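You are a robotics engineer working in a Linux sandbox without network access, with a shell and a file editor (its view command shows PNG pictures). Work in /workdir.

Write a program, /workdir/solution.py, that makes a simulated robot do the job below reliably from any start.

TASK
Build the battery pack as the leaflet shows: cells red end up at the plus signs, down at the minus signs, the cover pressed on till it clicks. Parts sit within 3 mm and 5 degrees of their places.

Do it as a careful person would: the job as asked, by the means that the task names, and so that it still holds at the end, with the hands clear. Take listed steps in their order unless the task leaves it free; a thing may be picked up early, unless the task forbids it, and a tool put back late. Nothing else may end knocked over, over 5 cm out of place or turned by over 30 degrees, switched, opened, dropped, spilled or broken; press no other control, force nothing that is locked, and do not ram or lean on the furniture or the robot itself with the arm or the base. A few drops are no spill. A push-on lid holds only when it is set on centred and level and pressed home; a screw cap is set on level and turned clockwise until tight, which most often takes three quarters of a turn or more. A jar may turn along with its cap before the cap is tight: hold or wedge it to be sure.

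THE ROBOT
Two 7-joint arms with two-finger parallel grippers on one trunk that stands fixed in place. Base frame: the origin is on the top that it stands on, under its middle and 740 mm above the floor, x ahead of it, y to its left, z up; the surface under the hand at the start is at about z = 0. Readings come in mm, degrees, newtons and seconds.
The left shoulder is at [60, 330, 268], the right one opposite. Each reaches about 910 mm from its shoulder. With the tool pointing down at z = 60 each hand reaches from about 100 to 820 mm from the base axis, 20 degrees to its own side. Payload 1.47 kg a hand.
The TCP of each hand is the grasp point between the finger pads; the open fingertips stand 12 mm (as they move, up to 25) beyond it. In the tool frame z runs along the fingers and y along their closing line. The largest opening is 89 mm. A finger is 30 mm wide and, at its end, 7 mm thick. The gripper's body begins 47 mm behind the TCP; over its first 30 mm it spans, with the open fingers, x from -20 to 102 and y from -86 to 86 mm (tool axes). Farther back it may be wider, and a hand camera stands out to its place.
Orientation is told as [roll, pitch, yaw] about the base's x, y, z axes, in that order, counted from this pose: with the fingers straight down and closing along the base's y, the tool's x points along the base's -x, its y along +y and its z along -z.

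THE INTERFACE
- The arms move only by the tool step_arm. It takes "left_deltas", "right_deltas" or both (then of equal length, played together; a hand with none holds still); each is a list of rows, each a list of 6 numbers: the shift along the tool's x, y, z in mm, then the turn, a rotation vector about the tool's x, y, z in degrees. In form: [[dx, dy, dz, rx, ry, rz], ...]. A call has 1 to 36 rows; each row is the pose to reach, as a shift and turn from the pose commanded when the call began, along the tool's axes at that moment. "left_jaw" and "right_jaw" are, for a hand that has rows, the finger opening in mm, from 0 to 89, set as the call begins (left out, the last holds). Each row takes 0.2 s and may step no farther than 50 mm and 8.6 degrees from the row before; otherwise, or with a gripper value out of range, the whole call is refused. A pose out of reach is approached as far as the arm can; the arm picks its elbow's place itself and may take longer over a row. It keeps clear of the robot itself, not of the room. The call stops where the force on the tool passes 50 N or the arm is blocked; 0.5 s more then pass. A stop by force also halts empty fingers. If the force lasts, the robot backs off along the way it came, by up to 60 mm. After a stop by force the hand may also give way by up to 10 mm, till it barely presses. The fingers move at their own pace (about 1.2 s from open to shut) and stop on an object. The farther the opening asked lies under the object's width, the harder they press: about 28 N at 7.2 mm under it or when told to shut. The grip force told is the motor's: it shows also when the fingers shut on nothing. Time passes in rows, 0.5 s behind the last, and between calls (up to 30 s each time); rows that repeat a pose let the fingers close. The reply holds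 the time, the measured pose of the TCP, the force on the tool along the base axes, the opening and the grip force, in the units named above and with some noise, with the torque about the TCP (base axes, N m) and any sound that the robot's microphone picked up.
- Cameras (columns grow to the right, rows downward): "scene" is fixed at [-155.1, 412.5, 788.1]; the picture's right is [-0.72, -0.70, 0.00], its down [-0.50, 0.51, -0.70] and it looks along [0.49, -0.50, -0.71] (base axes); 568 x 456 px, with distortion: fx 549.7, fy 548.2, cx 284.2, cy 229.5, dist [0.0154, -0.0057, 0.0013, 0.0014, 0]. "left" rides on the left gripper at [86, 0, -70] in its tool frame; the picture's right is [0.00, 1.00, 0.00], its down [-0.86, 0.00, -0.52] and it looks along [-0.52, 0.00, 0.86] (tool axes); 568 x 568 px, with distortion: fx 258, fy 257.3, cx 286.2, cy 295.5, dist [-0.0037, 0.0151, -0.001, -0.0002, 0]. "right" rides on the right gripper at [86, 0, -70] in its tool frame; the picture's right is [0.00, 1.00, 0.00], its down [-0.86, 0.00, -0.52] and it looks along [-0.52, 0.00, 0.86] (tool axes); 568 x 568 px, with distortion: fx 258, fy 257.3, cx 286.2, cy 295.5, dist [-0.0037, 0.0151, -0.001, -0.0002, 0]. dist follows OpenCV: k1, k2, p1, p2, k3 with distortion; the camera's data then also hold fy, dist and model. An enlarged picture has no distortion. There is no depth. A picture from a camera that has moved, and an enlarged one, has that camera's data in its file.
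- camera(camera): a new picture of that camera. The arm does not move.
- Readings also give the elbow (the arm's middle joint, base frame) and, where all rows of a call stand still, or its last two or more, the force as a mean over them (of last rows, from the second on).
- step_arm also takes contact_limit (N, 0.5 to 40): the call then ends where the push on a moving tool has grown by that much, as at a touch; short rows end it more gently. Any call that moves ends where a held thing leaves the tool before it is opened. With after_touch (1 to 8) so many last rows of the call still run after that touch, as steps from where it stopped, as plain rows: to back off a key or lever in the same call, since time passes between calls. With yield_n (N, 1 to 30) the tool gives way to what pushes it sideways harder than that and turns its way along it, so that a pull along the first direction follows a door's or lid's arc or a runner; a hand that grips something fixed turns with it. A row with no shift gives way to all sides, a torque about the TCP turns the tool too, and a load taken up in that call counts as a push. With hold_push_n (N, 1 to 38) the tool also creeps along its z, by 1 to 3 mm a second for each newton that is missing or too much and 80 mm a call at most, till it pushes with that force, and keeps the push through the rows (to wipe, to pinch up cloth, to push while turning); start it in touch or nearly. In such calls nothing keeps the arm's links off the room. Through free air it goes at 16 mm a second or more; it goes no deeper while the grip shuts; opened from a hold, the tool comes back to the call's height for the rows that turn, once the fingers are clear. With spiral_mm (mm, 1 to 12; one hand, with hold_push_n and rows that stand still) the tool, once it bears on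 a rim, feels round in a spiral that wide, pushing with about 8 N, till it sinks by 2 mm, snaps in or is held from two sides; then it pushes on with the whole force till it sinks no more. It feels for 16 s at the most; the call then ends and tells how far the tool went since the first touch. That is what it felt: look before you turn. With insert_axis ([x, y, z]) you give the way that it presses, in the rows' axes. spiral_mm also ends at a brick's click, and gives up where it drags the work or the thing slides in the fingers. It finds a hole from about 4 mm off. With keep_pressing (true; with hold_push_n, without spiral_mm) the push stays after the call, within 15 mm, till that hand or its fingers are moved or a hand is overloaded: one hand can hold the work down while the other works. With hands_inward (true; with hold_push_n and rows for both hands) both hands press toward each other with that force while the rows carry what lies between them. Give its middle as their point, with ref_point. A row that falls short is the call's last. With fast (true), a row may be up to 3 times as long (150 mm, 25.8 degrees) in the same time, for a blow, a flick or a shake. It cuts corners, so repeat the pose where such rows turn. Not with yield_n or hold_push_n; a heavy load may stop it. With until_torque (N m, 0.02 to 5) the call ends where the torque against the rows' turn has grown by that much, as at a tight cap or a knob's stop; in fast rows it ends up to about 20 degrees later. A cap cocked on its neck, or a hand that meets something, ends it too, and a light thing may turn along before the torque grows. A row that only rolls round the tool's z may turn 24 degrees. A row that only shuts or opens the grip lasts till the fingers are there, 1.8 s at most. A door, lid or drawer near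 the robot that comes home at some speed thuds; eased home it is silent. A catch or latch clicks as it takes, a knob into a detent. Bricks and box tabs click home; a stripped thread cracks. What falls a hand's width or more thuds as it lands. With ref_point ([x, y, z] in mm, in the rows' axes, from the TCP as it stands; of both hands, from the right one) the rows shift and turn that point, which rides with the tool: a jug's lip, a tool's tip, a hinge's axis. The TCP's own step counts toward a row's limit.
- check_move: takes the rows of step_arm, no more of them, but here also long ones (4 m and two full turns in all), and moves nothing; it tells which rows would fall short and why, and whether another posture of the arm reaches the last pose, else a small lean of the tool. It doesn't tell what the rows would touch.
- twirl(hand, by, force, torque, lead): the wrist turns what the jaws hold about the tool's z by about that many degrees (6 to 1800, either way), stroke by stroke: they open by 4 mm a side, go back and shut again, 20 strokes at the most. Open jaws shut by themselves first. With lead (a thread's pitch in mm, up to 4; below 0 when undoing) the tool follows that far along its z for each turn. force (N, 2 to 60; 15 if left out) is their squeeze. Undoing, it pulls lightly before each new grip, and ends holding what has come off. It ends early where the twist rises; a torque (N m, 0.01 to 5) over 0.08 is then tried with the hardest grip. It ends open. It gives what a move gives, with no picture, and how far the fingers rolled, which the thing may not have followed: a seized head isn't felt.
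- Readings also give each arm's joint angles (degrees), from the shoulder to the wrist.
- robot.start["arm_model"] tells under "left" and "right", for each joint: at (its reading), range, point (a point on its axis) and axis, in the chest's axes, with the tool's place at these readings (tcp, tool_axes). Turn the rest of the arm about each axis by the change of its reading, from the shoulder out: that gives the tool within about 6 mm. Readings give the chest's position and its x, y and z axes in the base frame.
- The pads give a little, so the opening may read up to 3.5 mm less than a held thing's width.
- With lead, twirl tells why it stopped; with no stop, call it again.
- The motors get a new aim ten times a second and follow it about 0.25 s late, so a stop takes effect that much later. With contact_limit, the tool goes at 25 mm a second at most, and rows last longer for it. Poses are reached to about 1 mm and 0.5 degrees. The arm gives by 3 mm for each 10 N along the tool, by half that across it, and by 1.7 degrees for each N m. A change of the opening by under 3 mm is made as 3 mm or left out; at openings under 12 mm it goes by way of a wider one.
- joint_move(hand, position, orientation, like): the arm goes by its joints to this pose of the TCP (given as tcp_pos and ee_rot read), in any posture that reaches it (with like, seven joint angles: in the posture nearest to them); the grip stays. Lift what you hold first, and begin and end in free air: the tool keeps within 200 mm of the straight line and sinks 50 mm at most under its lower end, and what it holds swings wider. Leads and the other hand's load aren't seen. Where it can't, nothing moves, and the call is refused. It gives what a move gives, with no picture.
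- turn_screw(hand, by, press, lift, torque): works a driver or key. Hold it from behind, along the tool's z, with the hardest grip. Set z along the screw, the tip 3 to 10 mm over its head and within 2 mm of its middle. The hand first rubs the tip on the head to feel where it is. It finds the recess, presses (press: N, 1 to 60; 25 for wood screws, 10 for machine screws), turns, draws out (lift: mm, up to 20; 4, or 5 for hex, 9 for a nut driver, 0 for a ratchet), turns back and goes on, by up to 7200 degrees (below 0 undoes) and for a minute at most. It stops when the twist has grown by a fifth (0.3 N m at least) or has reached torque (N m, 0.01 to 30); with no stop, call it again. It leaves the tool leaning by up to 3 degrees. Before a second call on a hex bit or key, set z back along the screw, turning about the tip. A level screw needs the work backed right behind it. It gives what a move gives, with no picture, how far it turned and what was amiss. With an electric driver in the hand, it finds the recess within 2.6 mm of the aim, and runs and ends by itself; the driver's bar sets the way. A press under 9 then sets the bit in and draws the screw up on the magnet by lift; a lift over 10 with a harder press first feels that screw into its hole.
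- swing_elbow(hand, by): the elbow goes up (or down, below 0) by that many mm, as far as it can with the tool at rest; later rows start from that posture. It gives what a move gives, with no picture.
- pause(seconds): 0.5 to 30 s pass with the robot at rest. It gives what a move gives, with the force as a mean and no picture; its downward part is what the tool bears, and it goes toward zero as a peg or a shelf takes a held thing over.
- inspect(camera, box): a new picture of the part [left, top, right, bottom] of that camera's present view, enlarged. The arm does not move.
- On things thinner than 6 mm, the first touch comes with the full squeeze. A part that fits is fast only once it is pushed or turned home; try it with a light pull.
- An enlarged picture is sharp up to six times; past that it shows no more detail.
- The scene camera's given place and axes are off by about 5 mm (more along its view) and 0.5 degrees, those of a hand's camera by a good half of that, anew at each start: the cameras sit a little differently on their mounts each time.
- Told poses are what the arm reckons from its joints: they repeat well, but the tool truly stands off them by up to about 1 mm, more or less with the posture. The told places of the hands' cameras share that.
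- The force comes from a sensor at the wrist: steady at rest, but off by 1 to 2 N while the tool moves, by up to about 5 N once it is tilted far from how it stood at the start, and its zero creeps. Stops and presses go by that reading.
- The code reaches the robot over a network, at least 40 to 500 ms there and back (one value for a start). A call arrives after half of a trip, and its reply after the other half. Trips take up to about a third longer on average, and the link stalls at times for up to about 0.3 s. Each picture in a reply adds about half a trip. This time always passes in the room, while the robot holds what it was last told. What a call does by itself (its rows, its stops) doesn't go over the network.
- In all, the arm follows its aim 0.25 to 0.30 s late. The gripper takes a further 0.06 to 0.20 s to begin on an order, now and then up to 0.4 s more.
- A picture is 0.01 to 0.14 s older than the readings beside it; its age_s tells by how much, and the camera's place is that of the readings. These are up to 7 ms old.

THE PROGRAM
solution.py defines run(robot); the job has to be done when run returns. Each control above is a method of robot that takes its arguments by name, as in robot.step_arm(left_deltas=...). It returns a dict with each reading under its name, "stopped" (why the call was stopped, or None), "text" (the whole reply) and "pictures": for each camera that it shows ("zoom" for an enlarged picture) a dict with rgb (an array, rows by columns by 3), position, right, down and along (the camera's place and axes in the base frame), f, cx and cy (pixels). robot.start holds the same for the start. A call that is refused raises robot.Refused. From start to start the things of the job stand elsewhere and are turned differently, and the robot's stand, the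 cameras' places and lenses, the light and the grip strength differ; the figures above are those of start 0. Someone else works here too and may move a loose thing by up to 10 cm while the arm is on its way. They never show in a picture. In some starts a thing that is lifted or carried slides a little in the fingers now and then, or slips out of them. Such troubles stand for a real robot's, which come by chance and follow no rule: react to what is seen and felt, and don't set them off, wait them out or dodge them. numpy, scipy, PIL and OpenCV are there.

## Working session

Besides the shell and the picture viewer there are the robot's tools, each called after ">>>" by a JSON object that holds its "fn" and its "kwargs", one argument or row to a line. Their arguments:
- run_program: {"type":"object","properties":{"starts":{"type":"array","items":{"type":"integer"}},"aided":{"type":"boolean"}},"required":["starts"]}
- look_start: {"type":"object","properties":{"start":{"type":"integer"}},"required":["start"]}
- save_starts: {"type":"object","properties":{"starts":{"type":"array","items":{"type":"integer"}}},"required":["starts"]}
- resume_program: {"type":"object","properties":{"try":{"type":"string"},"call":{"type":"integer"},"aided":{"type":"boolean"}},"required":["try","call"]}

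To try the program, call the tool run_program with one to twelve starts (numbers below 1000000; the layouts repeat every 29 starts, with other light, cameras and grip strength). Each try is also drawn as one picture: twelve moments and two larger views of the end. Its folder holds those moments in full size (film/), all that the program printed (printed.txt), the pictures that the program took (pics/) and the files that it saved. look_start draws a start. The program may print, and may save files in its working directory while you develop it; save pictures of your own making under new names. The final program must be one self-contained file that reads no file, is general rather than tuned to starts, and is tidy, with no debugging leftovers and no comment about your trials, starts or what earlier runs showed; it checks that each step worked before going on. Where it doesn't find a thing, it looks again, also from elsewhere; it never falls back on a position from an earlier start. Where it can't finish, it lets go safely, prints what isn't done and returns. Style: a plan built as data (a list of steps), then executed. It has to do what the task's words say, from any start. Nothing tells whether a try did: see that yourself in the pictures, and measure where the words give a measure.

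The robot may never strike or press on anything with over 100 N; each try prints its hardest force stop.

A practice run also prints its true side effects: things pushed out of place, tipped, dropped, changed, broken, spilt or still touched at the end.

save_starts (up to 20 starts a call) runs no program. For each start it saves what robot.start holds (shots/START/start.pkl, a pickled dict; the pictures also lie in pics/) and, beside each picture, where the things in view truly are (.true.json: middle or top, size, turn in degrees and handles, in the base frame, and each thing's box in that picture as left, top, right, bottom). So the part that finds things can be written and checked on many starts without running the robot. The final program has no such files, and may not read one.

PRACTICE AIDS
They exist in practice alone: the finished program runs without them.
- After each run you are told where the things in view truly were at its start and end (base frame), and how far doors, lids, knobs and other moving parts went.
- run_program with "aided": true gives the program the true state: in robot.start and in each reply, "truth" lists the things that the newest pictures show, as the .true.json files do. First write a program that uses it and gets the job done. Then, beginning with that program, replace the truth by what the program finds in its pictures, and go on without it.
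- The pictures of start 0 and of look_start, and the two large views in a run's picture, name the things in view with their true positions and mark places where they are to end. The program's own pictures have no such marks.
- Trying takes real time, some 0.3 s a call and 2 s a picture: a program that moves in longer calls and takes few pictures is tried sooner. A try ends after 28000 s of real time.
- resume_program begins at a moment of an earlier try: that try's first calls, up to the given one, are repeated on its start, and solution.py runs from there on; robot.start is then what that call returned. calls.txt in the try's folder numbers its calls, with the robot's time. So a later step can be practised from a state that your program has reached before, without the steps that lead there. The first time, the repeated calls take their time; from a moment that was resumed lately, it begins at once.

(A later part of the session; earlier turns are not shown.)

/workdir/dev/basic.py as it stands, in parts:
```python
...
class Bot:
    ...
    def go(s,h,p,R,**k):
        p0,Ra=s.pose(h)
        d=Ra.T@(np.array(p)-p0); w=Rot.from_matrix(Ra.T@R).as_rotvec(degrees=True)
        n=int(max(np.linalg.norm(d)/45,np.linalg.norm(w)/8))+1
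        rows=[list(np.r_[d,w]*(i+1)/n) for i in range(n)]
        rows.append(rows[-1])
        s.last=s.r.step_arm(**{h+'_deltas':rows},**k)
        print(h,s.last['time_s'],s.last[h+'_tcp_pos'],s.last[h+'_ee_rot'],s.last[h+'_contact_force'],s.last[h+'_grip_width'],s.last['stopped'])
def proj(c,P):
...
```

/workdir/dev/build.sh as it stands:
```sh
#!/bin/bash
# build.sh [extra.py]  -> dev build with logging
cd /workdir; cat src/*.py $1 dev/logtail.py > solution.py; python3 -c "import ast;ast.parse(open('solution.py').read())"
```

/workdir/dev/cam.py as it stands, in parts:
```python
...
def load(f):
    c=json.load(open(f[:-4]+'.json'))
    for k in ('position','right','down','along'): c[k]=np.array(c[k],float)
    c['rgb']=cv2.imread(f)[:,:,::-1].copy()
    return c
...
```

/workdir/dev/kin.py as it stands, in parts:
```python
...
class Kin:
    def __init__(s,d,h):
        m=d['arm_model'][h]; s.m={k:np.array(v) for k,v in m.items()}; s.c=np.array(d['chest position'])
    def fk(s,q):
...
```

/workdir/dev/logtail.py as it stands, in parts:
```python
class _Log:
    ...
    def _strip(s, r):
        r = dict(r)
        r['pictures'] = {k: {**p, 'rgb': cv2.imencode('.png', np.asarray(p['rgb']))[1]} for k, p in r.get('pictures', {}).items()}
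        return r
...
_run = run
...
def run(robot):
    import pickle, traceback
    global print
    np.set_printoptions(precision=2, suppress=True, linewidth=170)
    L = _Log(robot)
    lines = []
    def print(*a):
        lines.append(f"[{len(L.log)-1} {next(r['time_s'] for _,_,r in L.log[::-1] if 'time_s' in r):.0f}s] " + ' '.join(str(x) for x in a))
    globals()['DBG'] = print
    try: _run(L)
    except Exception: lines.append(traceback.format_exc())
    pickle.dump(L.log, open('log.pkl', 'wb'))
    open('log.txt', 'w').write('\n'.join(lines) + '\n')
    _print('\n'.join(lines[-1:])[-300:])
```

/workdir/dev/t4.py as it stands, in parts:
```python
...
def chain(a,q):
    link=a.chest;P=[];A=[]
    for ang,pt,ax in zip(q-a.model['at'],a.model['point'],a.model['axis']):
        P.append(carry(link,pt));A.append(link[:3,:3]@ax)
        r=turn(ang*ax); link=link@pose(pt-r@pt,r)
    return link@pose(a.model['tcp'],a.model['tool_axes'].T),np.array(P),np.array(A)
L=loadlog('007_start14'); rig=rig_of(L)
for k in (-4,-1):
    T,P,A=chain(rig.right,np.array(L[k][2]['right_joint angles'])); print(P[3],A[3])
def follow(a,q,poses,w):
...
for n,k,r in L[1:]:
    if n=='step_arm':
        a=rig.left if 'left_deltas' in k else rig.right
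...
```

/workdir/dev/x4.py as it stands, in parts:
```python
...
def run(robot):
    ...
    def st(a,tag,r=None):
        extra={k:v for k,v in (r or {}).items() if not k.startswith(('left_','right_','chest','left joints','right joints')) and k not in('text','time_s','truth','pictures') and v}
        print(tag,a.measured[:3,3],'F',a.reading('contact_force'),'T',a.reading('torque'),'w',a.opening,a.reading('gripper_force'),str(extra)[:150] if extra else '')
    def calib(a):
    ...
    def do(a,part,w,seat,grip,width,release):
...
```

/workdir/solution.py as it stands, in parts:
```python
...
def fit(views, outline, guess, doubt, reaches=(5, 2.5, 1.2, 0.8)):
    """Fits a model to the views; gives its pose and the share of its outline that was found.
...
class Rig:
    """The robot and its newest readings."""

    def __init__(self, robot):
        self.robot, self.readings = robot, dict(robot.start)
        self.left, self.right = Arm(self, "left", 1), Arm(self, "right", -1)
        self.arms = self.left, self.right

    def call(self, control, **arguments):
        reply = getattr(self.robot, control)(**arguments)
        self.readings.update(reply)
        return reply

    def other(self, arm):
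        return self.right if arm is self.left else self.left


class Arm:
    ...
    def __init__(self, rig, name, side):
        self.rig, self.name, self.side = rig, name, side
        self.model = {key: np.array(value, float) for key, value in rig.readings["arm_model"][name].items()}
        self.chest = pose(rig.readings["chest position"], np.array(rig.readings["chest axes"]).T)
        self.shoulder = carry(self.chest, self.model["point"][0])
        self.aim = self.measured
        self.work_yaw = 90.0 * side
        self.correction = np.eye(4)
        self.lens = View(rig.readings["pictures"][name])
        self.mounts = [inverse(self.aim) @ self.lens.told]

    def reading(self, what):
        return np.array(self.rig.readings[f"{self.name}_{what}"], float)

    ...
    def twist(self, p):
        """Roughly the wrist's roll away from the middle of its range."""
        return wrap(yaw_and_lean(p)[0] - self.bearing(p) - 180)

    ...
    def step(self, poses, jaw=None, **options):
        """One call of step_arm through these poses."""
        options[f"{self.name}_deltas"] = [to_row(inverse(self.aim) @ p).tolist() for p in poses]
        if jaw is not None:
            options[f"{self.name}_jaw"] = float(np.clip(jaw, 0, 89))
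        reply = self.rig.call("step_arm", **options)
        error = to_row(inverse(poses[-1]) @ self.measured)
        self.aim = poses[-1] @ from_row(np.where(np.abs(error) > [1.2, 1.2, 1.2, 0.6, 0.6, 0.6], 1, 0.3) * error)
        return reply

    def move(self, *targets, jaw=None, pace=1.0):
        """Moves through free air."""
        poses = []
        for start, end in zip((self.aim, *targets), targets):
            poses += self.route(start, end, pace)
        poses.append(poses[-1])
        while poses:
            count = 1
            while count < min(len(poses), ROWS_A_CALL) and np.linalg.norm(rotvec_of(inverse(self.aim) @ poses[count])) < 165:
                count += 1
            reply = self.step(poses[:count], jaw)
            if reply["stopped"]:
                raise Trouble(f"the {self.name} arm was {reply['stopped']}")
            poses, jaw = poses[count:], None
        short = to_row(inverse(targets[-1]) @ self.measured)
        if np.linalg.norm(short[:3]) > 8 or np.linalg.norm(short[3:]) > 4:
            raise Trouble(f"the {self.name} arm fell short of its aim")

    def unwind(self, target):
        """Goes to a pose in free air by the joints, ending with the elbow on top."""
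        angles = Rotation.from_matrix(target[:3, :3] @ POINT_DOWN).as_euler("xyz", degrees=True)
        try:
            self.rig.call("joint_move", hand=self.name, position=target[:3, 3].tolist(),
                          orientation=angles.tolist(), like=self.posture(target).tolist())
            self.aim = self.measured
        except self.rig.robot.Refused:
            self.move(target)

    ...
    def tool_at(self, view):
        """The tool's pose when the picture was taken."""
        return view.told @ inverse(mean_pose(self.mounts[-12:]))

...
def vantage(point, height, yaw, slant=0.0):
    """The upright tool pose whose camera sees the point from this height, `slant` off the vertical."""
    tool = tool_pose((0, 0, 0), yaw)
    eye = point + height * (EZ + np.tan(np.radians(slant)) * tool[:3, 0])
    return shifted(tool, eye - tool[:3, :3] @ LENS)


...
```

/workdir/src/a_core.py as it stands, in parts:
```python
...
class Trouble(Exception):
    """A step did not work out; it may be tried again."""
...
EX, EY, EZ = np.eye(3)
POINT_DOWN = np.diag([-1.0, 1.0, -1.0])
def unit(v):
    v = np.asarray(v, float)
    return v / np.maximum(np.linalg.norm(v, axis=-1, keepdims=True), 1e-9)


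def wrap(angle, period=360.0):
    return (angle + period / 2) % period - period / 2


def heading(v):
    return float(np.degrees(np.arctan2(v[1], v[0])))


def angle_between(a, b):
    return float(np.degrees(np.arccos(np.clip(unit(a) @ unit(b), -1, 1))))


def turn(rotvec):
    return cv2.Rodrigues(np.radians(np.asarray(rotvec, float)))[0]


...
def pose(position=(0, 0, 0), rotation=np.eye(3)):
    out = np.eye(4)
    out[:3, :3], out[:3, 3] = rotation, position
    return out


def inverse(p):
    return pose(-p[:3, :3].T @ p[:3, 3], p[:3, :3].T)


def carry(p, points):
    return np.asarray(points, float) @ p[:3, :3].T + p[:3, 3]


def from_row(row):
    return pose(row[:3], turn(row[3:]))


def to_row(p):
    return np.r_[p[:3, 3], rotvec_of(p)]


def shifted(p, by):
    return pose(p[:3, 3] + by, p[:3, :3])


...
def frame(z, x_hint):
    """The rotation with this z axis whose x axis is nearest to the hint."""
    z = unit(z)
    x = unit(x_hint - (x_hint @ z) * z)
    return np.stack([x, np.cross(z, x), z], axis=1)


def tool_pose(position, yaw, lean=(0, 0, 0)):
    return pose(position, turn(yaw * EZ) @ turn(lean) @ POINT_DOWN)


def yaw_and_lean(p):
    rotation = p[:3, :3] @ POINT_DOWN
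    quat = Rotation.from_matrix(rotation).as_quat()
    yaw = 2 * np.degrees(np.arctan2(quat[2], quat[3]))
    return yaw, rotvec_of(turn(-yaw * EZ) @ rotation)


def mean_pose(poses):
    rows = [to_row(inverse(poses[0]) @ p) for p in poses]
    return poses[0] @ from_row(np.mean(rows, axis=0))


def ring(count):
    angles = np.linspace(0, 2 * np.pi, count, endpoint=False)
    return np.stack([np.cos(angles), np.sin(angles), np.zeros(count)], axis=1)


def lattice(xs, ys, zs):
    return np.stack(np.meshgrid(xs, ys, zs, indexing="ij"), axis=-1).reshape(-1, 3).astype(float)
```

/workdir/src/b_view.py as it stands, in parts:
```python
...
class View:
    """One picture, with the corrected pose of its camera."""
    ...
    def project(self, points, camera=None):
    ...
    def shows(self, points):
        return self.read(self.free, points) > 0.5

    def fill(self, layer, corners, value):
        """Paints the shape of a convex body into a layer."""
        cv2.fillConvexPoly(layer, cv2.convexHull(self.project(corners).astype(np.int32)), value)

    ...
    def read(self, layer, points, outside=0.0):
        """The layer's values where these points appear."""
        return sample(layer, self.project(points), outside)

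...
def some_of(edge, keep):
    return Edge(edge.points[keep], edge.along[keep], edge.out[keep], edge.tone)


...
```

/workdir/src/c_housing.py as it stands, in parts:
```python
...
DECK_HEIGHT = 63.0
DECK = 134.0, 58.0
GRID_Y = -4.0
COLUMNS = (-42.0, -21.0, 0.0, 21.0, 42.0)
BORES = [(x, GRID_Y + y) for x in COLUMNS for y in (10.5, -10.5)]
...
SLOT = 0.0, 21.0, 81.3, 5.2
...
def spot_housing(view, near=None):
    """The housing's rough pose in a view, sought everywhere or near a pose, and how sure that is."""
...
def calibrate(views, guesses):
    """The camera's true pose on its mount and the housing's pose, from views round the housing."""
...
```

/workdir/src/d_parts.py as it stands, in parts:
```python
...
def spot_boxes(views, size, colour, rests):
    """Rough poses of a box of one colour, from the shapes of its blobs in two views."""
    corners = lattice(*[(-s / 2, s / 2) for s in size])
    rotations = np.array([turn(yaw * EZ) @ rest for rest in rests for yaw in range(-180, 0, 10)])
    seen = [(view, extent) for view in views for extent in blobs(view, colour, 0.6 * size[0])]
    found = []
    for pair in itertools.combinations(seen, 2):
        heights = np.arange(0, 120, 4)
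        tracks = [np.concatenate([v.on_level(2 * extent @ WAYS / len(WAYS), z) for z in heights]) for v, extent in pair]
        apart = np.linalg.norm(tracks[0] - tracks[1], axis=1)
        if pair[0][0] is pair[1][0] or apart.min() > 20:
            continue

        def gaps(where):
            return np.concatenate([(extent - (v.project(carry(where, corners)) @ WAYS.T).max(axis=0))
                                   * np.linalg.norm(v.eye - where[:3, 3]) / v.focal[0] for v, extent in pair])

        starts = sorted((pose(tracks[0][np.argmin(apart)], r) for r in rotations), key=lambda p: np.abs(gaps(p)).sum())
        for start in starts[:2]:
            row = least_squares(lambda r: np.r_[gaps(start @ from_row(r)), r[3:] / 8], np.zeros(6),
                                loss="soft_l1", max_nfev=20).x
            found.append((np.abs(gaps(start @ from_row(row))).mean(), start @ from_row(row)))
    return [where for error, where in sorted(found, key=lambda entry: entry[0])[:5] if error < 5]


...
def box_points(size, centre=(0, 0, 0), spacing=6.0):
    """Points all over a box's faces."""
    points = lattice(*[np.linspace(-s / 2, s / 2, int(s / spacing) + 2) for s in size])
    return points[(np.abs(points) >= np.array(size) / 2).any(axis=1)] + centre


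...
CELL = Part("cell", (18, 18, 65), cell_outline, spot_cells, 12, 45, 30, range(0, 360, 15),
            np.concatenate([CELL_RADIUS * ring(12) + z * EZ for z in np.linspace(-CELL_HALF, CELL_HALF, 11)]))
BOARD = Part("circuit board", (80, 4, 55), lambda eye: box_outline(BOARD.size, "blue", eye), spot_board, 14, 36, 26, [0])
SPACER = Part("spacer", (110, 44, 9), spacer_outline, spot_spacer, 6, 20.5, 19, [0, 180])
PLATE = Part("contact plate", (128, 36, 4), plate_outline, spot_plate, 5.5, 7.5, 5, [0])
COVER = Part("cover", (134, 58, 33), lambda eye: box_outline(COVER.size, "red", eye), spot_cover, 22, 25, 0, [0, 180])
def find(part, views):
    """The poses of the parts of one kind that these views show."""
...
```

```bash
cd /workdir && cat > src/f_room.py <<'E'
# ---------------------------------------------------------------- room for the hands

def finger_reach(opening):
    """How far the fingertips stand beyond the TCP."""
    return float(np.interp(opening, [0, 18, 30, 45, 60, 75, 89], [24.3, 25.3, 25.1, 23.8, 21.0, 17.3, 12.4]))


def gripper_boxes(opening):
    """Opposite corners of the boxes that hold one half of the gripper, from its tip back to the wrist."""
    half, tip = opening / 2, finger_reach(opening)
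    return np.array([[[-15, half, tip - 20], [15, half + 7.5, tip]],
                     [[-16, half, tip - 40], [16, half + 11, tip - 20]],
                     [[-18, half, tip - 52], [18, half + 24, tip - 40]],
                     [[-20, half, -47], [20, half + 38, tip - 52]],
                     [[-22, 0, -77], [22, max(half + 42, 66), -47]],
                     [[0, 0, -130], [104, 48, -58]],
                     [[-42, 0, -260], [42, 68, -77]]], float)


def gripper_corners(opening):
    return [lattice(*box.T) * [1, side, 1] for box in gripper_boxes(opening) for side in (1, -1)]


def gripper_points(opening):
    return np.concatenate([box_points(np.ptp(c, axis=0), c.mean(axis=0), 12) for c in gripper_corners(opening)])


def clearance(tool, opening, points):
    """The least distance from the gripper to the points; below 0 where they lie inside it."""
    local = carry(inverse(tool), points)[:, None]
    local[..., 1] = np.abs(local[..., 1])
    boxes = gripper_boxes(opening)
    gaps = np.maximum(boxes[:, 0] - local, local - boxes[:, 1])
    return float((np.linalg.norm(np.maximum(gaps, 0), axis=2) + np.minimum(gaps.max(axis=2), 0)).min())


def crowding(room):
    """The cost of having only so many mm of room."""
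    return 8 * max(5 - room, 0) + 100 * (room < 0.5)


# In the housing's frame: its deck and pins; its body and jig; the slope behind it where the leaflet stands.
DECK_POINTS = np.concatenate([box_points((*DECK, 0))[::2]] + [box_points((3, 3, 28), (x, GRID_Y, 14)) for x in (-60, 60)])
JIG_POINTS = np.concatenate([box_points((134, 66, 24), (0, 4, -18), 8), box_points((178, 76, 12), (0, 0, -37), 8),
                             box_points((220, 130, 0), (0, 0, -49))[::2]])
LEAFLET_POINTS = lattice(range(-300, 301, 20), [185], range(0, 200, 10)) @ [[1, 0, 0], [0, 1, 0], [0, 0.7, 1]]

Thing = namedtuple("Thing", "part where")


class Bench:
    """What is known of the things: `loose` in the base frame, `built` in the housing's."""

    def __init__(self, housing, shoulders):
        self.housing, self.loose, self.built = housing, [], []
        self.failed_picks = []
        self.columns = np.concatenate([(63 if z < 20 else 52) * ring(36) + [x, y, z]
                                       for x, y, _ in shoulders for z in range(10, 200, 20)])

    def loose_of(self, part):
        return [thing for thing in self.loose if thing.part is part]

    def forget(self, thing):
        self.loose = [other for other in self.loose if other is not thing]

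    def pack_points(self):
        points = np.concatenate([DECK_POINTS] + [carry(where, part.points) for part, where in self.built])
        return points[points[:, 2] >= 0]

    def hindrance(self, tool, opening, wanted):
        """The cost of bringing the gripper down to this pose, past all but the wanted thing."""
        groups = [(1, carry(thing.where, thing.part.points)) for thing in self.loose if thing is not wanted]
        groups += [(1, carry(self.housing, self.pack_points())), (1, carry(self.housing, JIG_POINTS)),
                   (1, self.columns), (0.15, carry(self.housing, LEAFLET_POINTS))]
        cost = 0.0
        for weight, points in groups:
            near = points[np.linalg.norm(points - tool[:3, 3], axis=1) < 220]
            if len(near):
                cost += weight * crowding(min(clearance(p, opening, near) for p in (tool, backed(tool, 30))))
        return cost


E
cat >> src/a_core.py <<'E'
def backed(tool, distance):
    return shifted(tool, -distance * tool[:3, 2])


def apart(a, b):
    """The distance and the angle between two poses."""
    row = to_row(inverse(a) @ b)
    return np.linalg.norm([row[:3], row[3:]], axis=1)


E
sed -i 's/        apart = np.linalg.norm(tracks/        misfit = np.linalg.norm(tracks/; s/apart.min() > 20/misfit.min() > 20/; s/np.argmin(apart)/np.argmin(misfit)/' src/d_parts.py
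cat > src/g_arm.py <<'E'
# ---------------------------------------------------------------- the arms

LENS = np.array([86.0, 0.0, -70.0])
ROW_MM, ROW_DEGREES, ROWS_A_CALL = 45.0, 8.0, 35
FREE_HEIGHT = 108.0

# A hold on a part: the tool's pose in the part's frame, and the width between the fingers.
Grip = namedtuple("Grip", "part tool width")


class Lost(Trouble):
    """A part is not where it should be; it was last near this place."""

    def __init__(self, why, place):
        super().__init__(why)
        self.place = place


class Rig:
    """The robot and its newest readings."""

    def __init__(self, robot):
        self.robot, self.readings = robot, dict(robot.start)
        self.left, self.right = Arm(self, "left", 1), Arm(self, "right", -1)
        self.arms = self.left, self.right
        self.sounds = []

    def call(self, control, **arguments):
        try:
            reply = getattr(self.robot, control)(**arguments)
        except self.robot.Refused as refusal:
            raise Trouble(f"{control} was refused: {refusal}") from refusal
        self.readings.update(reply)
        if reply.get("heard"):
            self.sounds.append(str(reply["heard"]))
        if reply.get("heard") or reply.get("stopped"): DBG('  !', reply.get("heard"), str(reply.get("stopped"))[:120])
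        return reply

    def other(self, arm):
        return self.right if arm is self.left else self.left


class Linkage:
    """The geometry of one arm."""

    def __init__(self, readings, name, side):
        self.name, self.side = name, side
        self.model = {key: np.array(value, float) for key, value in readings["arm_model"][name].items()}
        self.chest = pose(readings["chest position"], np.array(readings["chest axes"]).T)
        self.flange = pose(self.model["tcp"], self.model["tool_axes"].T)
        self.shoulder = carry(self.chest, self.model["point"][0])
        self.work_yaw = 90.0 * side

    def chain(self, joints):
        """The tool's pose, and a point and the direction of each joint's axis."""
        link, points, axes = self.chest, [], []
        for angle, point, axis in zip(joints - self.model["at"], self.model["point"], self.model["axis"]):
            points.append(carry(link, point))
            axes.append(link[:3, :3] @ axis)
            rotation = turn(angle * axis)
            link = link @ pose(point - rotation @ point, rotation)
        return link @ self.flange, np.array(points), np.array(axes)

    def solve(self, joints, target, free=np.ones(7), rounds=25):
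        """The joint angles that reach the pose with the least motion of the free joints, or None."""
        for _ in range(rounds):
            tool, points, axes = self.chain(joints)
            error = np.r_[(target - tool)[:3, 3] / 300, cv2.Rodrigues(target[:3, :3] @ tool[:3, :3].T)[0][:, 0]]
            if np.linalg.norm(error) < 0.005:
                return joints
            slope = np.c_[np.cross(axes, tool[:3, 3] - points) / 300, axes].T * free
            change = np.degrees(slope.T @ np.linalg.solve(slope @ slope.T + 1e-5 * np.eye(6), error))
            joints = joints + change * min(1, 25 / np.abs(change).max())
        return None

    def postures(self, target, swings, flipped=False):
        """Joint angles that reach the pose, one set for each swing of the third joint that allows it."""
        for swing in swings:
            roll = self.side * self.twist(target)
            wrist = [180, -50, roll + 180] if flipped else [0, 60, roll]
            seed = np.array([-self.side * self.bearing(target) - swing, -20, swing, 130, *wrist], float)
            joints = self.solve(seed, target, np.arange(7) != 2)
            if joints is not None:
                joints[[0, 4, 6]] = wrap(joints[[0, 4, 6]])
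                if self.slack(joints) > 2:
                    yield joints

    def slack(self, joints):
        """How many degrees are left to the nearest end of a joint's range."""
        return np.minimum(joints - self.model["range"][:, 0], self.model["range"][:, 1] - joints).min()

    def margin(self, joints, poses):
        """How comfortably the arm follows the poses from these joint angles; below 0 it should not.

        The joints stay within their ranges, and the elbow high, off the trunk and not far out to the side.
        """
        margins = []
        for target in poses:
            joints = self.solve(joints, target, rounds=6)
            if joints is None:
                return -1000.0
            _, points, axes = self.chain(joints)
            elbow = points[3]
            outermost = max(self.side * self.shoulder[1], self.side * target[1, 3])
            margins += [8 * (self.slack(joints) - 2), elbow[2] - 330, np.hypot(*elbow[:2]) - 190,
                        outermost + 95 - self.side * elbow[1] - 70 * abs(axes[3, 1])]
        return min(margins)

    def awkwardness(self, tool):
        """The cost of reaching a pose; infinite where the arm cannot."""
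        twist = abs(self.twist(tool))
        if twist > 165 or self.radius(backed(tool, 110)) < 140 + 20 * np.sin(np.radians(twist)):
            return np.inf
        for cost, swings, flipped in ((0, (0, 30, -30), False), (45, (30, -30), True)):
            if next(self.postures(tool, swings, flipped), None) is not None:
                return cost + max(twist - 130, 0)
        return np.inf

    def radius(self, p):
        return np.hypot(*(p[:3, 3] - self.shoulder)[:2])

    def bearing(self, p):
        return heading(p[:3, 3] - self.shoulder)

    def twist(self, p):
        """Roughly the wrist's roll away from the middle of its range."""
        return wrap(yaw_and_lean(p)[0] - self.bearing(p) - 180)

    def off_work_yaw(self, p):
        return abs(wrap(heading(p[:, 1]) - 90 - self.work_yaw))

    def route(self, start, end, row_mm=ROW_MM):
        """Poses that ease from start to end round the shoulder, turning the way that the wrist allows."""
        ends = np.array([[self.radius(p), self.bearing(p), p[2, 3], self.twist(p) + self.bearing(p) + 180,
                          *yaw_and_lean(p)[1]] for p in (start, end)])
        change = ends[1] - ends[0]
        if abs(wrap(change[3])) < 10:
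            change[3] = wrap(change[3])
        length = np.linalg.norm(change[:3] * [1, np.radians(ends[:, 0].max()), 1])
        count = int(np.ceil(max(length / row_mm, np.linalg.norm(change[3:] * [1, 1.2, 1.2, 1]) / ROW_DEGREES)))
        speeds = np.r_[0.5, np.ones(count - 1), 0.5] if length > 20 else np.ones(max(count, 1))
        stations = ends[0] + np.outer(np.cumsum(speeds) / speeds.sum(), change)
        return [tool_pose([*(self.shoulder + radius * turn(bearing * EZ)[:, 0])[:2], z], yaw, lean)
                for radius, bearing, z, yaw, *lean in stations]

    def path(self, *poses):
        return [p for start, end in zip(poses, poses[1:]) if apart(start, end).max() > 0.05
                for p in self.route(start, end)] + [poses[-1]]


class Arm(Linkage):
    """One arm with its gripper and camera.

    `aim` is the pose last commanded, and `housing` the housing's pose as this arm reckons it.
    """

    def __init__(self, rig, name, side):
        super().__init__(rig.readings, name, side)
        self.rig = rig
        self.aim, self.grip, self.housing = self.measured, None, None
        self.correction = np.eye(4)
        self.lens = View(rig.readings["pictures"][name])
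        self.mounts = [inverse(self.aim) @ self.lens.told]

    def reading(self, what):
        return np.array(self.rig.readings[f"{self.name}_{what}"], float)

    @property
    def measured(self):
        rotation = Rotation.from_euler("xyz", self.reading("ee_rot"), degrees=True).as_matrix()
        return pose(self.reading("tcp_pos"), rotation @ POINT_DOWN)

    @property
    def opening(self):
        return float(self.reading("grip_width"))

    # -- moving

    def step(self, poses, jaw=None, **options):
        """One call of step_arm through these poses; tells why it stopped, if it did."""
        options[f"{self.name}_deltas"] = [to_row(inverse(self.aim) @ p).tolist() for p in poses]
        if jaw is not None:
            options[f"{self.name}_jaw"] = float(np.clip(jaw, 0, 89))
        stopped = self.rig.call("step_arm", **options)["stopped"]
        error = to_row(inverse(poses[-1]) @ self.measured)
        self.aim = poses[-1] @ from_row(np.where(np.abs(error) > [1.2, 1.2, 1.2, 0.6, 0.6, 0.6], 1, 0.3) * error)
        self.check_grip()
        return stopped

    def check_grip(self):
        if self.grip and self.opening < max(self.grip.width - 4.5, 1.5):
            name, self.grip = self.grip.part.name, None
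            raise Lost(f"the {name} is not between the fingers", self.measured[:3, 3])

    def play(self, poses, jaw=None, **options):
        """Goes through any number of poses; tells why it stopped, if it did."""
        while poses:
            count = 1
            while count < min(len(poses), ROWS_A_CALL) and apart(self.aim, poses[count])[1] < 165:
                count += 1
            stopped = self.step(poses[:count], jaw, **options)
            if stopped:
                return stopped
            poses, jaw = poses[count:], None
        return None

    def move(self, *targets, jaw=None):
        """Moves through free air."""
        for _ in range(2):
            stopped = self.play(self.path(self.aim, *targets), jaw)
            if stopped:
                raise Trouble(f"the {self.name} arm was {stopped}")
            short = apart(targets[-1], self.measured)
            if (short < (5, 3)).all():
                return
            if (short > (25, 10)).any():
                break
            targets, jaw = targets[-1:], None
        raise Trouble(f"the {self.name} arm fell short of its aim")

    def feel(self, target, limit, row_mm=5.0):
        """Moves slowly until the push has grown by the limit; tells whether it touched something."""
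        return bool(self.play(self.route(self.aim, target, row_mm), contact_limit=limit))

    def lowest(self, tool):
        """The height of the lowest point of the gripper and its load."""
        points = gripper_corners(self.opening)
        if self.grip:
            points.append(carry(inverse(self.grip.tool), self.grip.part.points))
        return carry(tool, np.concatenate(points))[:, 2].min()

    def aloft(self, tool, height=FREE_HEIGHT):
        return shifted(tool, max(height - self.lowest(tool), 0) * EZ)

    def travel(self, target, jaw=None, then=None):
        """Goes up, across and down to a pose, in a posture that also suits the pose to come `then`."""
        way = [self.aloft(target), target]
        ahead = way if then is None else [*way, then]
        joints = self.reading("joint angles")
        margin = self.margin(joints, self.path(self.aim, self.aloft(self.aim), *ahead))
        if margin < 0 or joints[5] < 0:
            self.change_posture(ahead, margin)
        self.move(self.aloft(self.aim), *way, jaw=jaw)

    def change_posture(self, ahead, margin):
        """Takes the posture that suits the coming poses best; a wrist is only flipped high up."""
        now = self.reading("joint angles")
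        best, choice = min(margin, 40) - 45 * (now[5] < 0) + 5, None
        for flipped in (False, True):
            start = self.aloft(self.aim, FREE_HEIGHT + 30)
            if flipped != (now[5] < 0):
                start = tool_pose(self.shoulder + [290, -40 * self.side, 20], 180 - 45 * self.side)
            poses = self.path(start, *ahead)
            for joints in self.postures(start, range(-60, 61, 15), flipped) if best < 0 else ():
                merit = min(self.margin(joints, poses), 40) - 45 * flipped - abs(joints[2] - now[2]) / 15
                if merit > best:
                    best, choice = merit, (start, joints)
        DBG('  posture', self.name, round(margin), '->', round(best), now.round(), choice and choice[1].round())
        if choice:
            self.move(self.aloft(self.aim), choice[0])
            self.take_posture(*choice)

    def take_posture(self, target, joints):
        angles = Rotation.from_matrix(target[:3, :3] @ POINT_DOWN).as_euler("xyz", degrees=True)
        stopped = self.rig.call("joint_move", hand=self.name, position=target[:3, 3].tolist(),
                                orientation=angles.tolist(), like=joints.tolist())["stopped"]
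        self.aim = self.measured
        self.check_grip()
        if stopped:
            raise Trouble(f"the {self.name} arm was {stopped}")

    def set_jaw(self, opening):
        self.step([self.aim], opening)

    def let_go(self, gap):
        self.grip = None
        self.set_jaw(self.opening + gap)

    # -- looking

    def tool_at(self, view):
        """The tool's pose when the picture was taken."""
        return view.told @ inverse(mean_pose(self.mounts[-12:]))

    def look_at(self, points):
        """An enlarged picture that holds these points, with the fingers marked as hiding what is behind."""
        pixels = self.lens.project(points, self.measured @ self.mounts[-1] @ self.correction)
        limit = np.array(self.lens.rgb.shape[1::-1])
        pixels = np.clip(pixels, 0, limit)
        size = int(np.clip(np.ptp(pixels, axis=0).max(), 96, limit.min()))
        left, top = np.clip((pixels.min(axis=0) + pixels.max(axis=0) - size) / 2, 0, limit - size).astype(int).tolist()
        reply = self.rig.call("inspect", camera=self.name, box=[left, top, left + size, top + size])
        view = View(reply["pictures"]["zoom"], self.correction)
        self.mounts.append(inverse(self.measured) @ view.told)
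        for corners in gripper_corners(self.opening)[:8]:
            view.fill(view.free, carry(self.measured, corners), 0)
        return view


def vantage(point, height, yaw, slant=0.0):
    """The upright tool pose whose camera sees the point from this height, `slant` off the vertical."""
    tool = tool_pose((0, 0, 0), yaw)
    eye = point + height * (EZ + np.tan(np.radians(slant)) * tool[:3, 0])
    return shifted(tool, eye - tool[:3, :3] @ LENS)


def box_round(where, half_sizes):
    return carry(where, lattice(*[(-h, h) for h in half_sizes]))


E
cat > src/h_grips.py <<'E'
# ---------------------------------------------------------------- choosing grips

HANDOVER_COST = 150.0
RELEASE_GAP = 6.0
MEETING_PLACE = np.array([320.0, 0.0, 215.0])

Pick = namedtuple("Pick", "arm thing grip opening")
Seating = namedtuple("Seating", "seat release")


def cheapest(options, price):
    """The least cost and its outcome; options are (cost so far, option) and `price` tells the rest."""
    best = np.inf, None
    for cost, option in sorted(options, key=lambda entry: entry[0]):
        if cost + 9 >= best[0]:
            break
        rest, outcome = price(option)
        if cost + rest < best[0]:
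            best = cost + rest, outcome
    return best


def grips(part, leans):
    """The ways to hold a part, each with a cost for being off its middle or aslant."""
    axes = [sign * axis for axis in np.eye(3) for sign in (1, -1)]
    for approach in axes:
        end_on = part is CELL and approach[2] != 0
        for closing in ring(24) if end_on else [axis for axis in axes if axis @ approach == 0]:
            across = np.cross(closing, approach)
            length, width, depth = part.size if end_on else np.abs([across, closing, approach]) @ part.size
            if width > 82:
                continue
            offsets = [0] if length < 30 else [0, -0.2, 0.2, -0.38, 0.38]
            for offset, lean in itertools.product(offsets, leans):
                pinch = (min(part.bite, depth + 1.5) - depth / 2) * approach + offset * length * across
                rotation = np.stack([across, closing, approach], axis=1) @ turn(lean * EY)
                tool = pose(pinch - rotation @ [-lean / 3, 0, finger_reach(width)], rotation)
                yield 60 * abs(offset) + 0.3 * abs(lean) + 40 * (width > 60), Grip(part, tool, width)


class Planner:
    """Finds the easiest way to bring one part from the bench to its seat."""

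    def __init__(self, rig, bench, part, seat):
        self.rig, self.bench, self.part, self.seat = rig, bench, part, seat
        self.pack = bench.pack_points()

    def handovers(self, grip):
        """How often a part held so must at least change hands before it can be put in from above."""
        upturn = angle_between((self.seat @ grip.tool)[:3, 2], -EZ)
        return int(upturn > 38) + int(upturn > 125)

    def seating(self, arm, grip):
        """How to turn the part at its seat, and how far above it the fingers have to let go."""
        def fits(seat, lift):
            tool = shifted(seat @ grip.tool, lift * EZ)
            return all(clearance(tool, grip.width + gap, self.pack) > 1.6 for gap in (0, RELEASE_GAP))

        def price(seat):
            low, high = 0.0, self.part.fall
            if not fits(seat, high + 1.5):
                return np.inf, None
            while high - low > 0.5:
                middle = (low + high) / 2
                low, high = (low, middle) if fits(seat, middle) else (middle, high)
            return 0.5 * high + arm.awkwardness(arm.housing @ seat @ grip.tool), Seating(seat, high)

        if self.handovers(grip):
            return np.inf, None
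        seats = [self.seat @ pose(rotation=turn(spin * EZ)) for spin in self.part.spins]
        return cheapest([(arm.off_work_yaw(arm.housing @ seat @ grip.tool) / 10, seat) for seat in seats], price)

    def handover(self, giver, grip, most):
        """Where to hold the part out, and how the other hand takes it."""
        taker, giving = self.rig.other(giver), carry(grip.tool, gripper_points(grip.width + RELEASE_GAP))

        def price(new):
            a, b = grip.tool[:3, 2], new.tool[:3, 2]
            where = pose(MEETING_PLACE, frame(-EZ, -giver.side * EY) @ frame(a + b, a - b).T)
            opening = min(new.width + 16, 89)
            cost = taker.awkwardness(where @ new.tool) + giver.awkwardness(where @ grip.tool)
            room = clearance(new.tool, opening, giving) if cost < np.inf else 0
            if room < 3:
                return np.inf, None
            cost += crowding(room - 3) + taker.off_work_yaw(where @ new.tool) / 20 + self.onward(taker, new, most - 1)
            return cost - HANDOVER_COST * self.handovers(new), Pick(taker, Thing(self.part, where), new, opening)

        return cheapest([(cost + HANDOVER_COST * (1 + self.handovers(new)), new) for cost, new in grips(self.part, [0])
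                         if self.handovers(new) < most and 35 < angle_between(grip.tool[:3, 2], new.tool[:3, 2]) < 125], price)

    def onward(self, arm, grip, most=2):
        """The cost from this grip to the seat."""
        cost = self.seating(arm, grip)[0]
        for allowed in range(1, most + 1):
            if cost == np.inf:
                cost = self.handover(arm, grip, allowed)[0]
        return cost

    def pick(self, things):
        """Which of the things to pick up, with which hand and how."""
        def price(option):
            arm, thing, grip = option
            tool = thing.where @ grip.tool
            cost = arm.awkwardness(tool) + 80 * sum((apart(tool, p) < (10, 12)).all() for p in self.bench.failed_picks)
            if cost == np.inf:
                return cost, None
            openings = [(0, min(grip.width + 16, 89)), (10, grip.width + 7)]
            hindrance, opening = cheapest(openings, lambda width: (self.bench.hindrance(tool, width, thing), width))
            return cost + hindrance, Pick(arm, thing, grip, opening)

        options = []
        for thing, (cost, grip) in itertools.product(things, grips(self.part, np.arange(-30, 31, 7.5))):
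            tool = thing.where @ grip.tool
            if tool[2, 2] < -0.75:
                cost += angle_between(tool[:3, 2], -EZ) + HANDOVER_COST * self.handovers(grip)
                for arm in self.rig.arms:
                    trespass = max(arm.side * (self.bench.housing[1, 3] - tool[1, 3]), 0)
                    if trespass < 170:
                        options.append((cost + trespass / 3 + arm.off_work_yaw(tool) / 10, (arm, thing, grip)))
        for _ in range(12):
            cost, pick = cheapest(options, price)
            if pick is None:
                break
            if self.onward(pick.arm, pick.grip) < np.inf:
                DBG('  pick', round(cost), pick.arm.name, pick.thing.where[:3, 3], 'tool', (pick.thing.where @ pick.grip.tool)[:3, 3], *np.round(np.hstack(yaw_and_lean(pick.thing.where @ pick.grip.tool))), 'open', pick.opening)
                return pick
            options = [entry for entry in options if entry[1][0] is not pick.arm or entry[1][2] is not pick.grip]
        raise Trouble(f"no hand can get hold of the {self.part.name}")


E
cat > src/i_job.py <<'E'
# ---------------------------------------------------------------- the job

TRIES = 7
HOVER_HEIGHT = 36.0
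NUDGES = [(0, 0), (0.9, 0), (-0.9, 0), (0, 0.9), (0, -0.9), *(1.3 * ring(8)[1::2, :2]), *(2 * ring(10)[:, :2])]


class Job:
    """The steps that the plan is made of."""

    def __init__(self, robot):
        self.rig, self.bench = Rig(robot), None

    # -- getting ready

    def find_housing(self):
        spotted = [spot_housing(View(picture)) for picture in self.rig.readings["pictures"].values()]
        for arm, y in itertools.product(self.rig.arms, (160, 300)):
            if max(likeness for _, likeness in spotted) < 0.65:
                arm.travel(tool_pose([340, y * arm.side, 320], 180))
                spotted.append(spot_housing(arm.look_at(box_round(pose([340, 0, 0]), (150, 400, 0)))))
        where, likeness = max(spotted, key=lambda entry: entry[1])
        if likeness < 0.6:
            raise Trouble("the housing is nowhere to be seen")
        self.bench = Bench(where, [arm.shoulder for arm in self.rig.arms])

    def parking(self, arm):
        return tool_pose([340, self.bench.housing[1, 3] + 360 * arm.side, 270], arm.work_yaw)

    def ready_arms(self):
        """Parks both arms with their joints far from the ends of their ranges."""
        for arm in sorted(self.rig.arms, key=lambda a: a.side * (a.aim - self.parking(a))[1, 3]):
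            parked = self.parking(arm)
            way_in = arm.path(parked, tool_pose(self.bench.housing[:3, 3] + 120 * EZ, arm.work_yaw))
            try:
                arm.take_posture(parked, max(arm.postures(parked, range(-30, 46, 15)), key=lambda j: arm.margin(j, way_in)))
            except Trouble:
                arm.travel(parked)

    def park(self, arm):
        if apart(arm.aim, self.parking(arm))[0] > 70:
            arm.travel(self.parking(arm))

    def make_way_for(self, arm):
        self.park(self.rig.other(arm))

    def measure_housing(self, hand):
        """Looks at the empty housing from several sides, which also tells how the camera sits on the hand."""
        arm = getattr(self.rig, hand)
        self.make_way_for(arm)
        views, guesses = [], []
        for swing, height, slant in ((75, 165, 22), (0, 150, 22), (-70, 160, 26), (-20, 190, 30), (40, 140, 28), (0, 200, 16)):
            try:
                arm.travel(vantage(self.bench.housing[:3, 3], height, arm.work_yaw + swing * arm.side, slant), 89)
            except Trouble:
                continue
            view = arm.look_at(box_round(self.bench.housing, (85, 50, 0)))
            guess, likeness = spot_housing(view, self.bench.housing)
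            if likeness < 0.6:
                guess, likeness = spot_housing(view)
            if likeness > 0.6:
                views.append(view)
                guesses.append(guess)
                self.bench.housing = guess
            if len(views) >= 3:
                arm.correction, arm.housing, agreement = calibrate(views, guesses)
                DBG('agreement', agreement)
                if agreement > 0.75:
                    self.bench.housing = arm.housing
                    return
        raise Trouble(f"the {hand} camera gives no steady view of the housing")

    # -- finding the parts

    def still_needed(self, part):
        return sum(p is part for _, p, _ in LEAFLET) - sum(thing.part is part for thing in self.bench.built)

    def survey(self, spot):
        """Looks at the bench round a spot from three places and notes the parts there."""
        middle = self.bench.housing[1, 3]
        arm = self.rig.left if spot[1] > middle - 60 else self.rig.right
        self.make_way_for(arm)
        x, out = np.clip(spot[0], 345, 375), min(arm.side * (spot[1] - middle), 320)
        stations = [tool_pose([x + dx, middle + arm.side * (out + dy), 240], arm.work_yaw)
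                    for dx, dy in ((-60, -50), (70, -30), (-20, 90))]
        views = []
        while stations:
            stations.sort(key=lambda station: apart(arm.aim, station)[0])
            arm.travel(stations.pop(0), 89)
            views.append(arm.look_at(box_round(pose([*spot[:2], 30]), (185, 160, 0))))
        DBG('survey', spot)
        for part in (CELL, BOARD, SPACER, PLATE, COVER):
            found = find(part, views) if self.still_needed(part) else []
            for thing in self.bench.loose_of(part):
                in_view = sum(view.shows(box_round(thing.where, part.size / 2)).all() for view in views) >= 2
                if in_view or any(part is not CELL or apart(thing.where, where)[0] < 15 for where in found):
                    self.bench.forget(thing)
            self.bench.loose += [Thing(part, where) for where in found]

    def search(self, part, last_seen):
        """Surveys where a part was last seen, then the bench round the housing, till all its kind are found."""
        housing = self.bench.housing[:3, 3]
        side = 1 if part in (CELL, BOARD) else -1
        if last_seen is not None:
            self.survey(last_seen)
        for dx, dy in ((-25, 265), (-25, 20), (-25, -265), (-190, 100), (-190, -140), (-25, 480), (130, 330)):
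            if len(self.bench.loose_of(part)) >= self.still_needed(part):
                break
            self.survey(housing + [dx, side * dy, 0])
        if not self.bench.loose_of(part):
            raise Trouble(f"no loose {part.name} is to be seen")

    # -- handling

    def take(self, pick):
        """From just short of a thing, looks at it once more and closes the fingers on it."""
        arm, (part, where), grip, _ = pick
        view = arm.look_at(box_round(where, part.size / 2 + 12))
        seen, share = fit([view], part.outline, where, (2.5, 2.5, 2, 1, 1, 2), (5, 3, 1.5, 0.8), pose(where[:3, 3]))
        DBG('  take', round(share, 2), to_row(inverse(where) @ seen))
        if share < 0.4:
            raise Lost(f"the {part.name} is no longer where it was seen", where[:3, 3])
        seen = levelled(seen)
        target = arm.aloft(seen @ grip.tool, 1.0 + finger_reach(grip.width) - finger_reach(arm.opening))
        lined_up = backed(target, (target - arm.aim)[:3, 3] @ target[:3, 2] - 5)
        if arm.play(arm.route(arm.aim, lined_up, 5) + arm.route(lined_up, target, 5), contact_limit=5):
            short = (target - arm.measured)[:3, 3] @ target[:3, 2]
            DBG('  touched, short', short)
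            if short > 3.5:
                raise Lost(f"the fingers met something on their way to the {part.name}", where[:3, 3])
        arm.set_jaw(0)
        DBG('  shut', arm.opening, arm.reading('gripper_force'), arm.reading('contact_force'))
        if not max(grip.width - 4, 1.5) < arm.opening < grip.width + 3:
            arm.set_jaw(pick.opening)
            raise Lost(f"the fingers did not close squarely on the {part.name}", where[:3, 3])
        held = inverse(arm.measured) @ seen
        held[1, 3] = 0
        arm.grip = grip._replace(tool=inverse(held))

    def pick_up(self, planner):
        pick = planner.pick(self.bench.loose_of(planner.part))
        arm, tool = pick.arm, pick.thing.where @ pick.grip.tool
        self.make_way_for(arm)
        self.bench.failed_picks.append(tool)
        arm.travel(backed(tool, planner.part.bite + 16), pick.opening, then=tool)
        self.bench.forget(pick.thing)
        self.take(pick)
        if arm.feel(shifted(arm.aim, 22 * EZ), 12):
            arm.let_go(pick.opening - arm.opening)
            raise Lost(f"the {planner.part.name} does not come free", tool[:3, 3])
        self.bench.failed_picks.pop()
        return arm

    def measure_grip(self, arm):
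        """Sees how the part sits in the fingers now; it can only have slid along the pads."""
        part = arm.grip.part
        view = arm.look_at(box_round(arm.measured @ inverse(arm.grip.tool), part.size / 2 + 14))
        tool = arm.tool_at(view)
        expected, pads = tool @ inverse(arm.grip.tool), backed(tool, part.bite / 2 - finger_reach(arm.opening))
        best, best_share = expected, 0.0
        for slide, tilt in itertools.product((0, 5), (0, 7, -7, 15, -15, 25, -25)):
            guess = pads @ from_row([0, 0, slide, 0, tilt, 0]) @ inverse(pads) @ expected
            seen, share = fit([view], part.outline, guess, (2, 1, 2, 0.5, 3, 0.5), (4, 2, 1, 0.7), pads)
            if share > best_share:
                best, best_share = seen, share
            if share > 0.6:
                break
        DBG('  in hand', round(best_share, 2), to_row(inverse(pads) @ best @ inverse(expected) @ pads))
        if best_share > 0.3:
            arm.grip = arm.grip._replace(tool=inverse(best) @ tool)

    def hand_over(self, planner, giver):
        """Passes the part to the other hand, which takes it from another side."""
        _, pick = planner.handover(giver, giver.grip, 2)
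        if pick is None:
            raise Trouble(f"the other hand cannot take the {planner.part.name}")
        taker = pick.arm
        self.make_way_for(giver)
        giver.travel(pick.thing.where @ giver.grip.tool)
        self.measure_grip(giver)
        pick = pick._replace(thing=Thing(planner.part, giver.measured @ inverse(giver.grip.tool)))
        tool = pick.thing.where @ pick.grip.tool
        DBG('  handover', *np.round(np.hstack(yaw_and_lean(giver.aim))), '|', *np.round(np.hstack(yaw_and_lean(tool))))
        taker.travel(backed(tool, 80), pick.opening, then=tool)
        try:
            taker.move(backed(tool, planner.part.bite + 16))
            giver.check_grip()
            self.take(pick)
        except Trouble:
            taker.move(backed(tool, 80))
            raise
        giver.let_go(12)
        giver.move(backed(giver.aim, 70))
        return taker

    def line_up(self, planner, arm):
        """Holds the part above its seat; gives the seating, or None if this grip will not do."""
        for looked in range(4):
            _, seating = planner.seating(arm, arm.grip)
            if seating is None:
                return None
            home = arm.housing @ seating.seat @ arm.grip.tool
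            hover = arm.aloft(home, DECK_HEIGHT + HOVER_HEIGHT)
            if looked and (apart(hover, arm.aim) < (4, 3)).all():
                return seating
            if looked:
                arm.move(hover)
            else:
                self.make_way_for(arm)
                arm.travel(hover, then=home)
            self.measure_grip(arm)
        raise Trouble(f"the {planner.part.name} does not sit still in the fingers")

    def insert(self, arm, seating):
        """Lowers the part into its guides, nudging it aside where it catches on their rim."""
        part = arm.grip.part
        home = arm.housing @ seating.seat @ arm.grip.tool

        def height():
            return arm.measured[2, 3] - home[2, 3]

        enough = max(seating.release + 1.5, part.fall, 3.0)
        start = height()
        for nudge in NUDGES:
            line = shifted(home, turn(heading(home[:, 0]) * EZ) @ [*nudge, 0])
            reached = np.inf
            while True:
                slow = np.arange(part.entry + 2, part.entry - 3, -1.5)
                levels = np.r_[np.arange(start, slow[0] + 1, -5), slow, np.arange(slow[-1] - 4, 0, -4)]
                levels = [start, *levels[(levels < start) & (levels > seating.release)], seating.release]
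                arm.play([shifted(line, z * EZ) for z in levels], contact_limit=5)
                DBG('  insert', np.round(nudge, 1), (arm.measured - home)[:3, 3], 'rel', seating.release, arm.reading('contact_force'))
                if height() < enough:
                    return
                if height() > reached - 1:
                    break
                reached = start = height()
            start = max(height(), part.entry) + 2
            arm.move(shifted(line, start * EZ))
        raise Trouble(f"the {part.name} does not go in")

    def press_home(self, arm):
        """Presses the held cover down until it clicks; a light pull shows if a silent one holds."""
        self.rig.sounds.clear()
        for force in (26, 38):
            arm.step([arm.aim] * 9, hold_push_n=force)
            DBG('  press', force, arm.measured[:3, 3], arm.reading('contact_force'))
            if any(word in sound for sound in self.rig.sounds for word in ("snap", "click")):
                return
        if not arm.feel(shifted(arm.aim, 6 * EZ), 3.5, 0.5):
            raise Trouble("the cover does not click")

    def sits(self, view, arm, part, seat):
        """Whether the top of such a part is seen at this seat."""
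        def top(eye):
            level = seat[2, 3] + part.size[2] / 2 - 5
            return [some_of(edge, carry(seat, edge.points)[:, 2] > level) for edge in part.outline(eye)]

        home = arm.housing @ seat
        seen, share = fit([view], top, home, (0.8, 0.8, 2, 0.7, 0.7, 0.7), (2.5, 1.2, 0.7))
        DBG('  sits', round(share, 2), to_row(inverse(home) @ seen))
        return share > 0.45 and (apart(home, seen) < (2.8, 3)).all()

    def put_in(self, planner, arm):
        """Brings the held part to its seat, lets go and looks whether it is there."""
        part = planner.part
        for _ in range(4):
            seating = self.line_up(planner, arm)
            if seating:
                break
            arm = self.hand_over(planner, arm)
        else:
            raise Trouble(f"no grip lets the {part.name} go in")
        self.insert(arm, seating)
        if part is COVER:
            self.press_home(arm)
        arm.let_go(RELEASE_GAP)
        home = arm.housing @ planner.seat
        if part is CELL:
            arm.move(arm.aloft(arm.aim, FREE_HEIGHT + 15))
        else:
            arm.move(arm.aloft(arm.aim), vantage(home[:3, 3], 170, arm.work_yaw, 18))
        if not self.sits(arm.look_at(box_round(home, part.size / 2 + 10)), arm, part, planner.seat):
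            raise Lost(f"the {part.name} is not seen in its place", home[:3, 3])

    def build_in(self, part, seat):
        """Fetches one part and seats it, starting over from what is seen whenever that goes wrong."""
        planner, last_seen = Planner(self.rig, self.bench, part, seat), None
        self.bench.failed_picks.clear()
        for _ in range(TRIES):
            try:
                holder = next((arm for arm in self.rig.arms if arm.grip), None)
                if holder is None:
                    self.search(part, last_seen)
                    last_seen = None
                    holder = self.pick_up(planner)
                self.put_in(planner, holder)
                self.bench.built.append(Thing(part, seat))
                return
            except Trouble as trouble:
                print(f"Trying again: {trouble}.")
                last_seen = trouble.place if isinstance(trouble, Lost) else last_seen
        raise Trouble(f"the {part.name} is not in its place after {TRIES} tries")

    def withdraw(self):
        for arm in self.rig.arms:
            self.park(arm)


# ---------------------------------------------------------------- the plan

SIGNS = dict(zip(COLUMNS, "+-+-+"))

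# The leaflet's order: what goes in, and its seat in the housing's frame.
LEAFLET = [(f"cell, red end {end}, in bore {number}", CELL, pose([x, y, -12.3], turn(flip * EX)))
           for sign, end, flip in (("+", "up", 0), ("-", "down", 180))
           for number, (x, y) in enumerate(BORES, 1) if SIGNS[x] == sign]
LEAFLET += [("circuit board in its slot", BOARD, pose([*SLOT[:2], -8.3])),
            ("spacer over the cells", SPACER, pose([0, GRID_Y, 4.5])),
            ("contact plate on the pins", PLATE, pose([0, GRID_Y, 22.7])),
            ("cover pressed on", COVER, pose([0, 0, 16.5]))]

Step = namedtuple("Step", "title action arguments")


def make_plan():
    return [Step("housing found", Job.find_housing, ()),
            Step("arms ready", Job.ready_arms, ()),
            *(Step(f"housing measured by the {hand} hand", Job.measure_housing, (hand,)) for hand in ("right", "left")),
            *(Step(title, Job.build_in, (part, seat)) for title, part, seat in LEAFLET)]


def run(robot):
    job, plan = Job(robot), make_plan()
    for number, step in enumerate(plan):
        try:
            step.action(job, *step.arguments)
        except Trouble as trouble:
            print(f"Stopped: {trouble}. Not done: {'; '.join(left.title for left in plan[number:])}.")
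            break
        print(f"Done: {step.title}.")
    job.withdraw()
E
cat >> src/a_core.py <<'E'
def levelled(p, within=4.0):
    """The pose with its steepest axis made exactly vertical, if it nearly is."""
    axis = max((sign * p[:3, k] for k in range(3) for sign in (1, -1)), key=lambda a: a[2])
    tilt = angle_between(axis, EZ)
    return p if tilt > within else pose(p[:3, 3], turn(tilt * unit(np.cross(axis, EZ))) @ p[:3, :3])


E
cat > dev/x5.py <<'E'
def run(robot):
    job=Job(robot)
    for s in make_plan()[:4]: s.action(job,*s.arguments)
    h=job.bench.housing[:3,3]
    job.survey(h+[-25,265,0]); job.survey(h+[-25,-265,0])
E
python3 - <<'E'
s=open('/workdir/dev/logtail.py').read()
s=s.replace("    try: _run(L)\n","""    views = {}; states = {}
    look = Arm.look_at
    def look_at(arm, points):
        v = look(arm, points); views[len(L.log) - 1] = (arm.correction, np.packbits(v.free > 0), arm.housing, arm.grip and (arm.grip.part.name, arm.grip.tool), arm.tool_at(v)); return v
    Arm.look_at = look_at
    build = Job.build_in
    def build_in(job, part, seat):
        b = job.bench; T = lambda ts: [(t.part.name, t.where) for t in ts]
        states[len(L.log) - 1] = dict(housing=b.housing, loose=T(b.loose), built=T(b.built), arms=[(a.correction, a.housing, a.mounts[-12:]) for a in job.rig.arms])
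        return build(job, part, seat)
    Job.build_in = build_in
    try: _run(L)
""").replace("    open('log.txt'","    pickle.dump((views, states), open('aux.pkl', 'wb'))\n    open('log.txt'")
open('/workdir/dev/logtail.py','w').write(s)
E
dev/build.sh dev/x5.py
```

```text
(no output)
```

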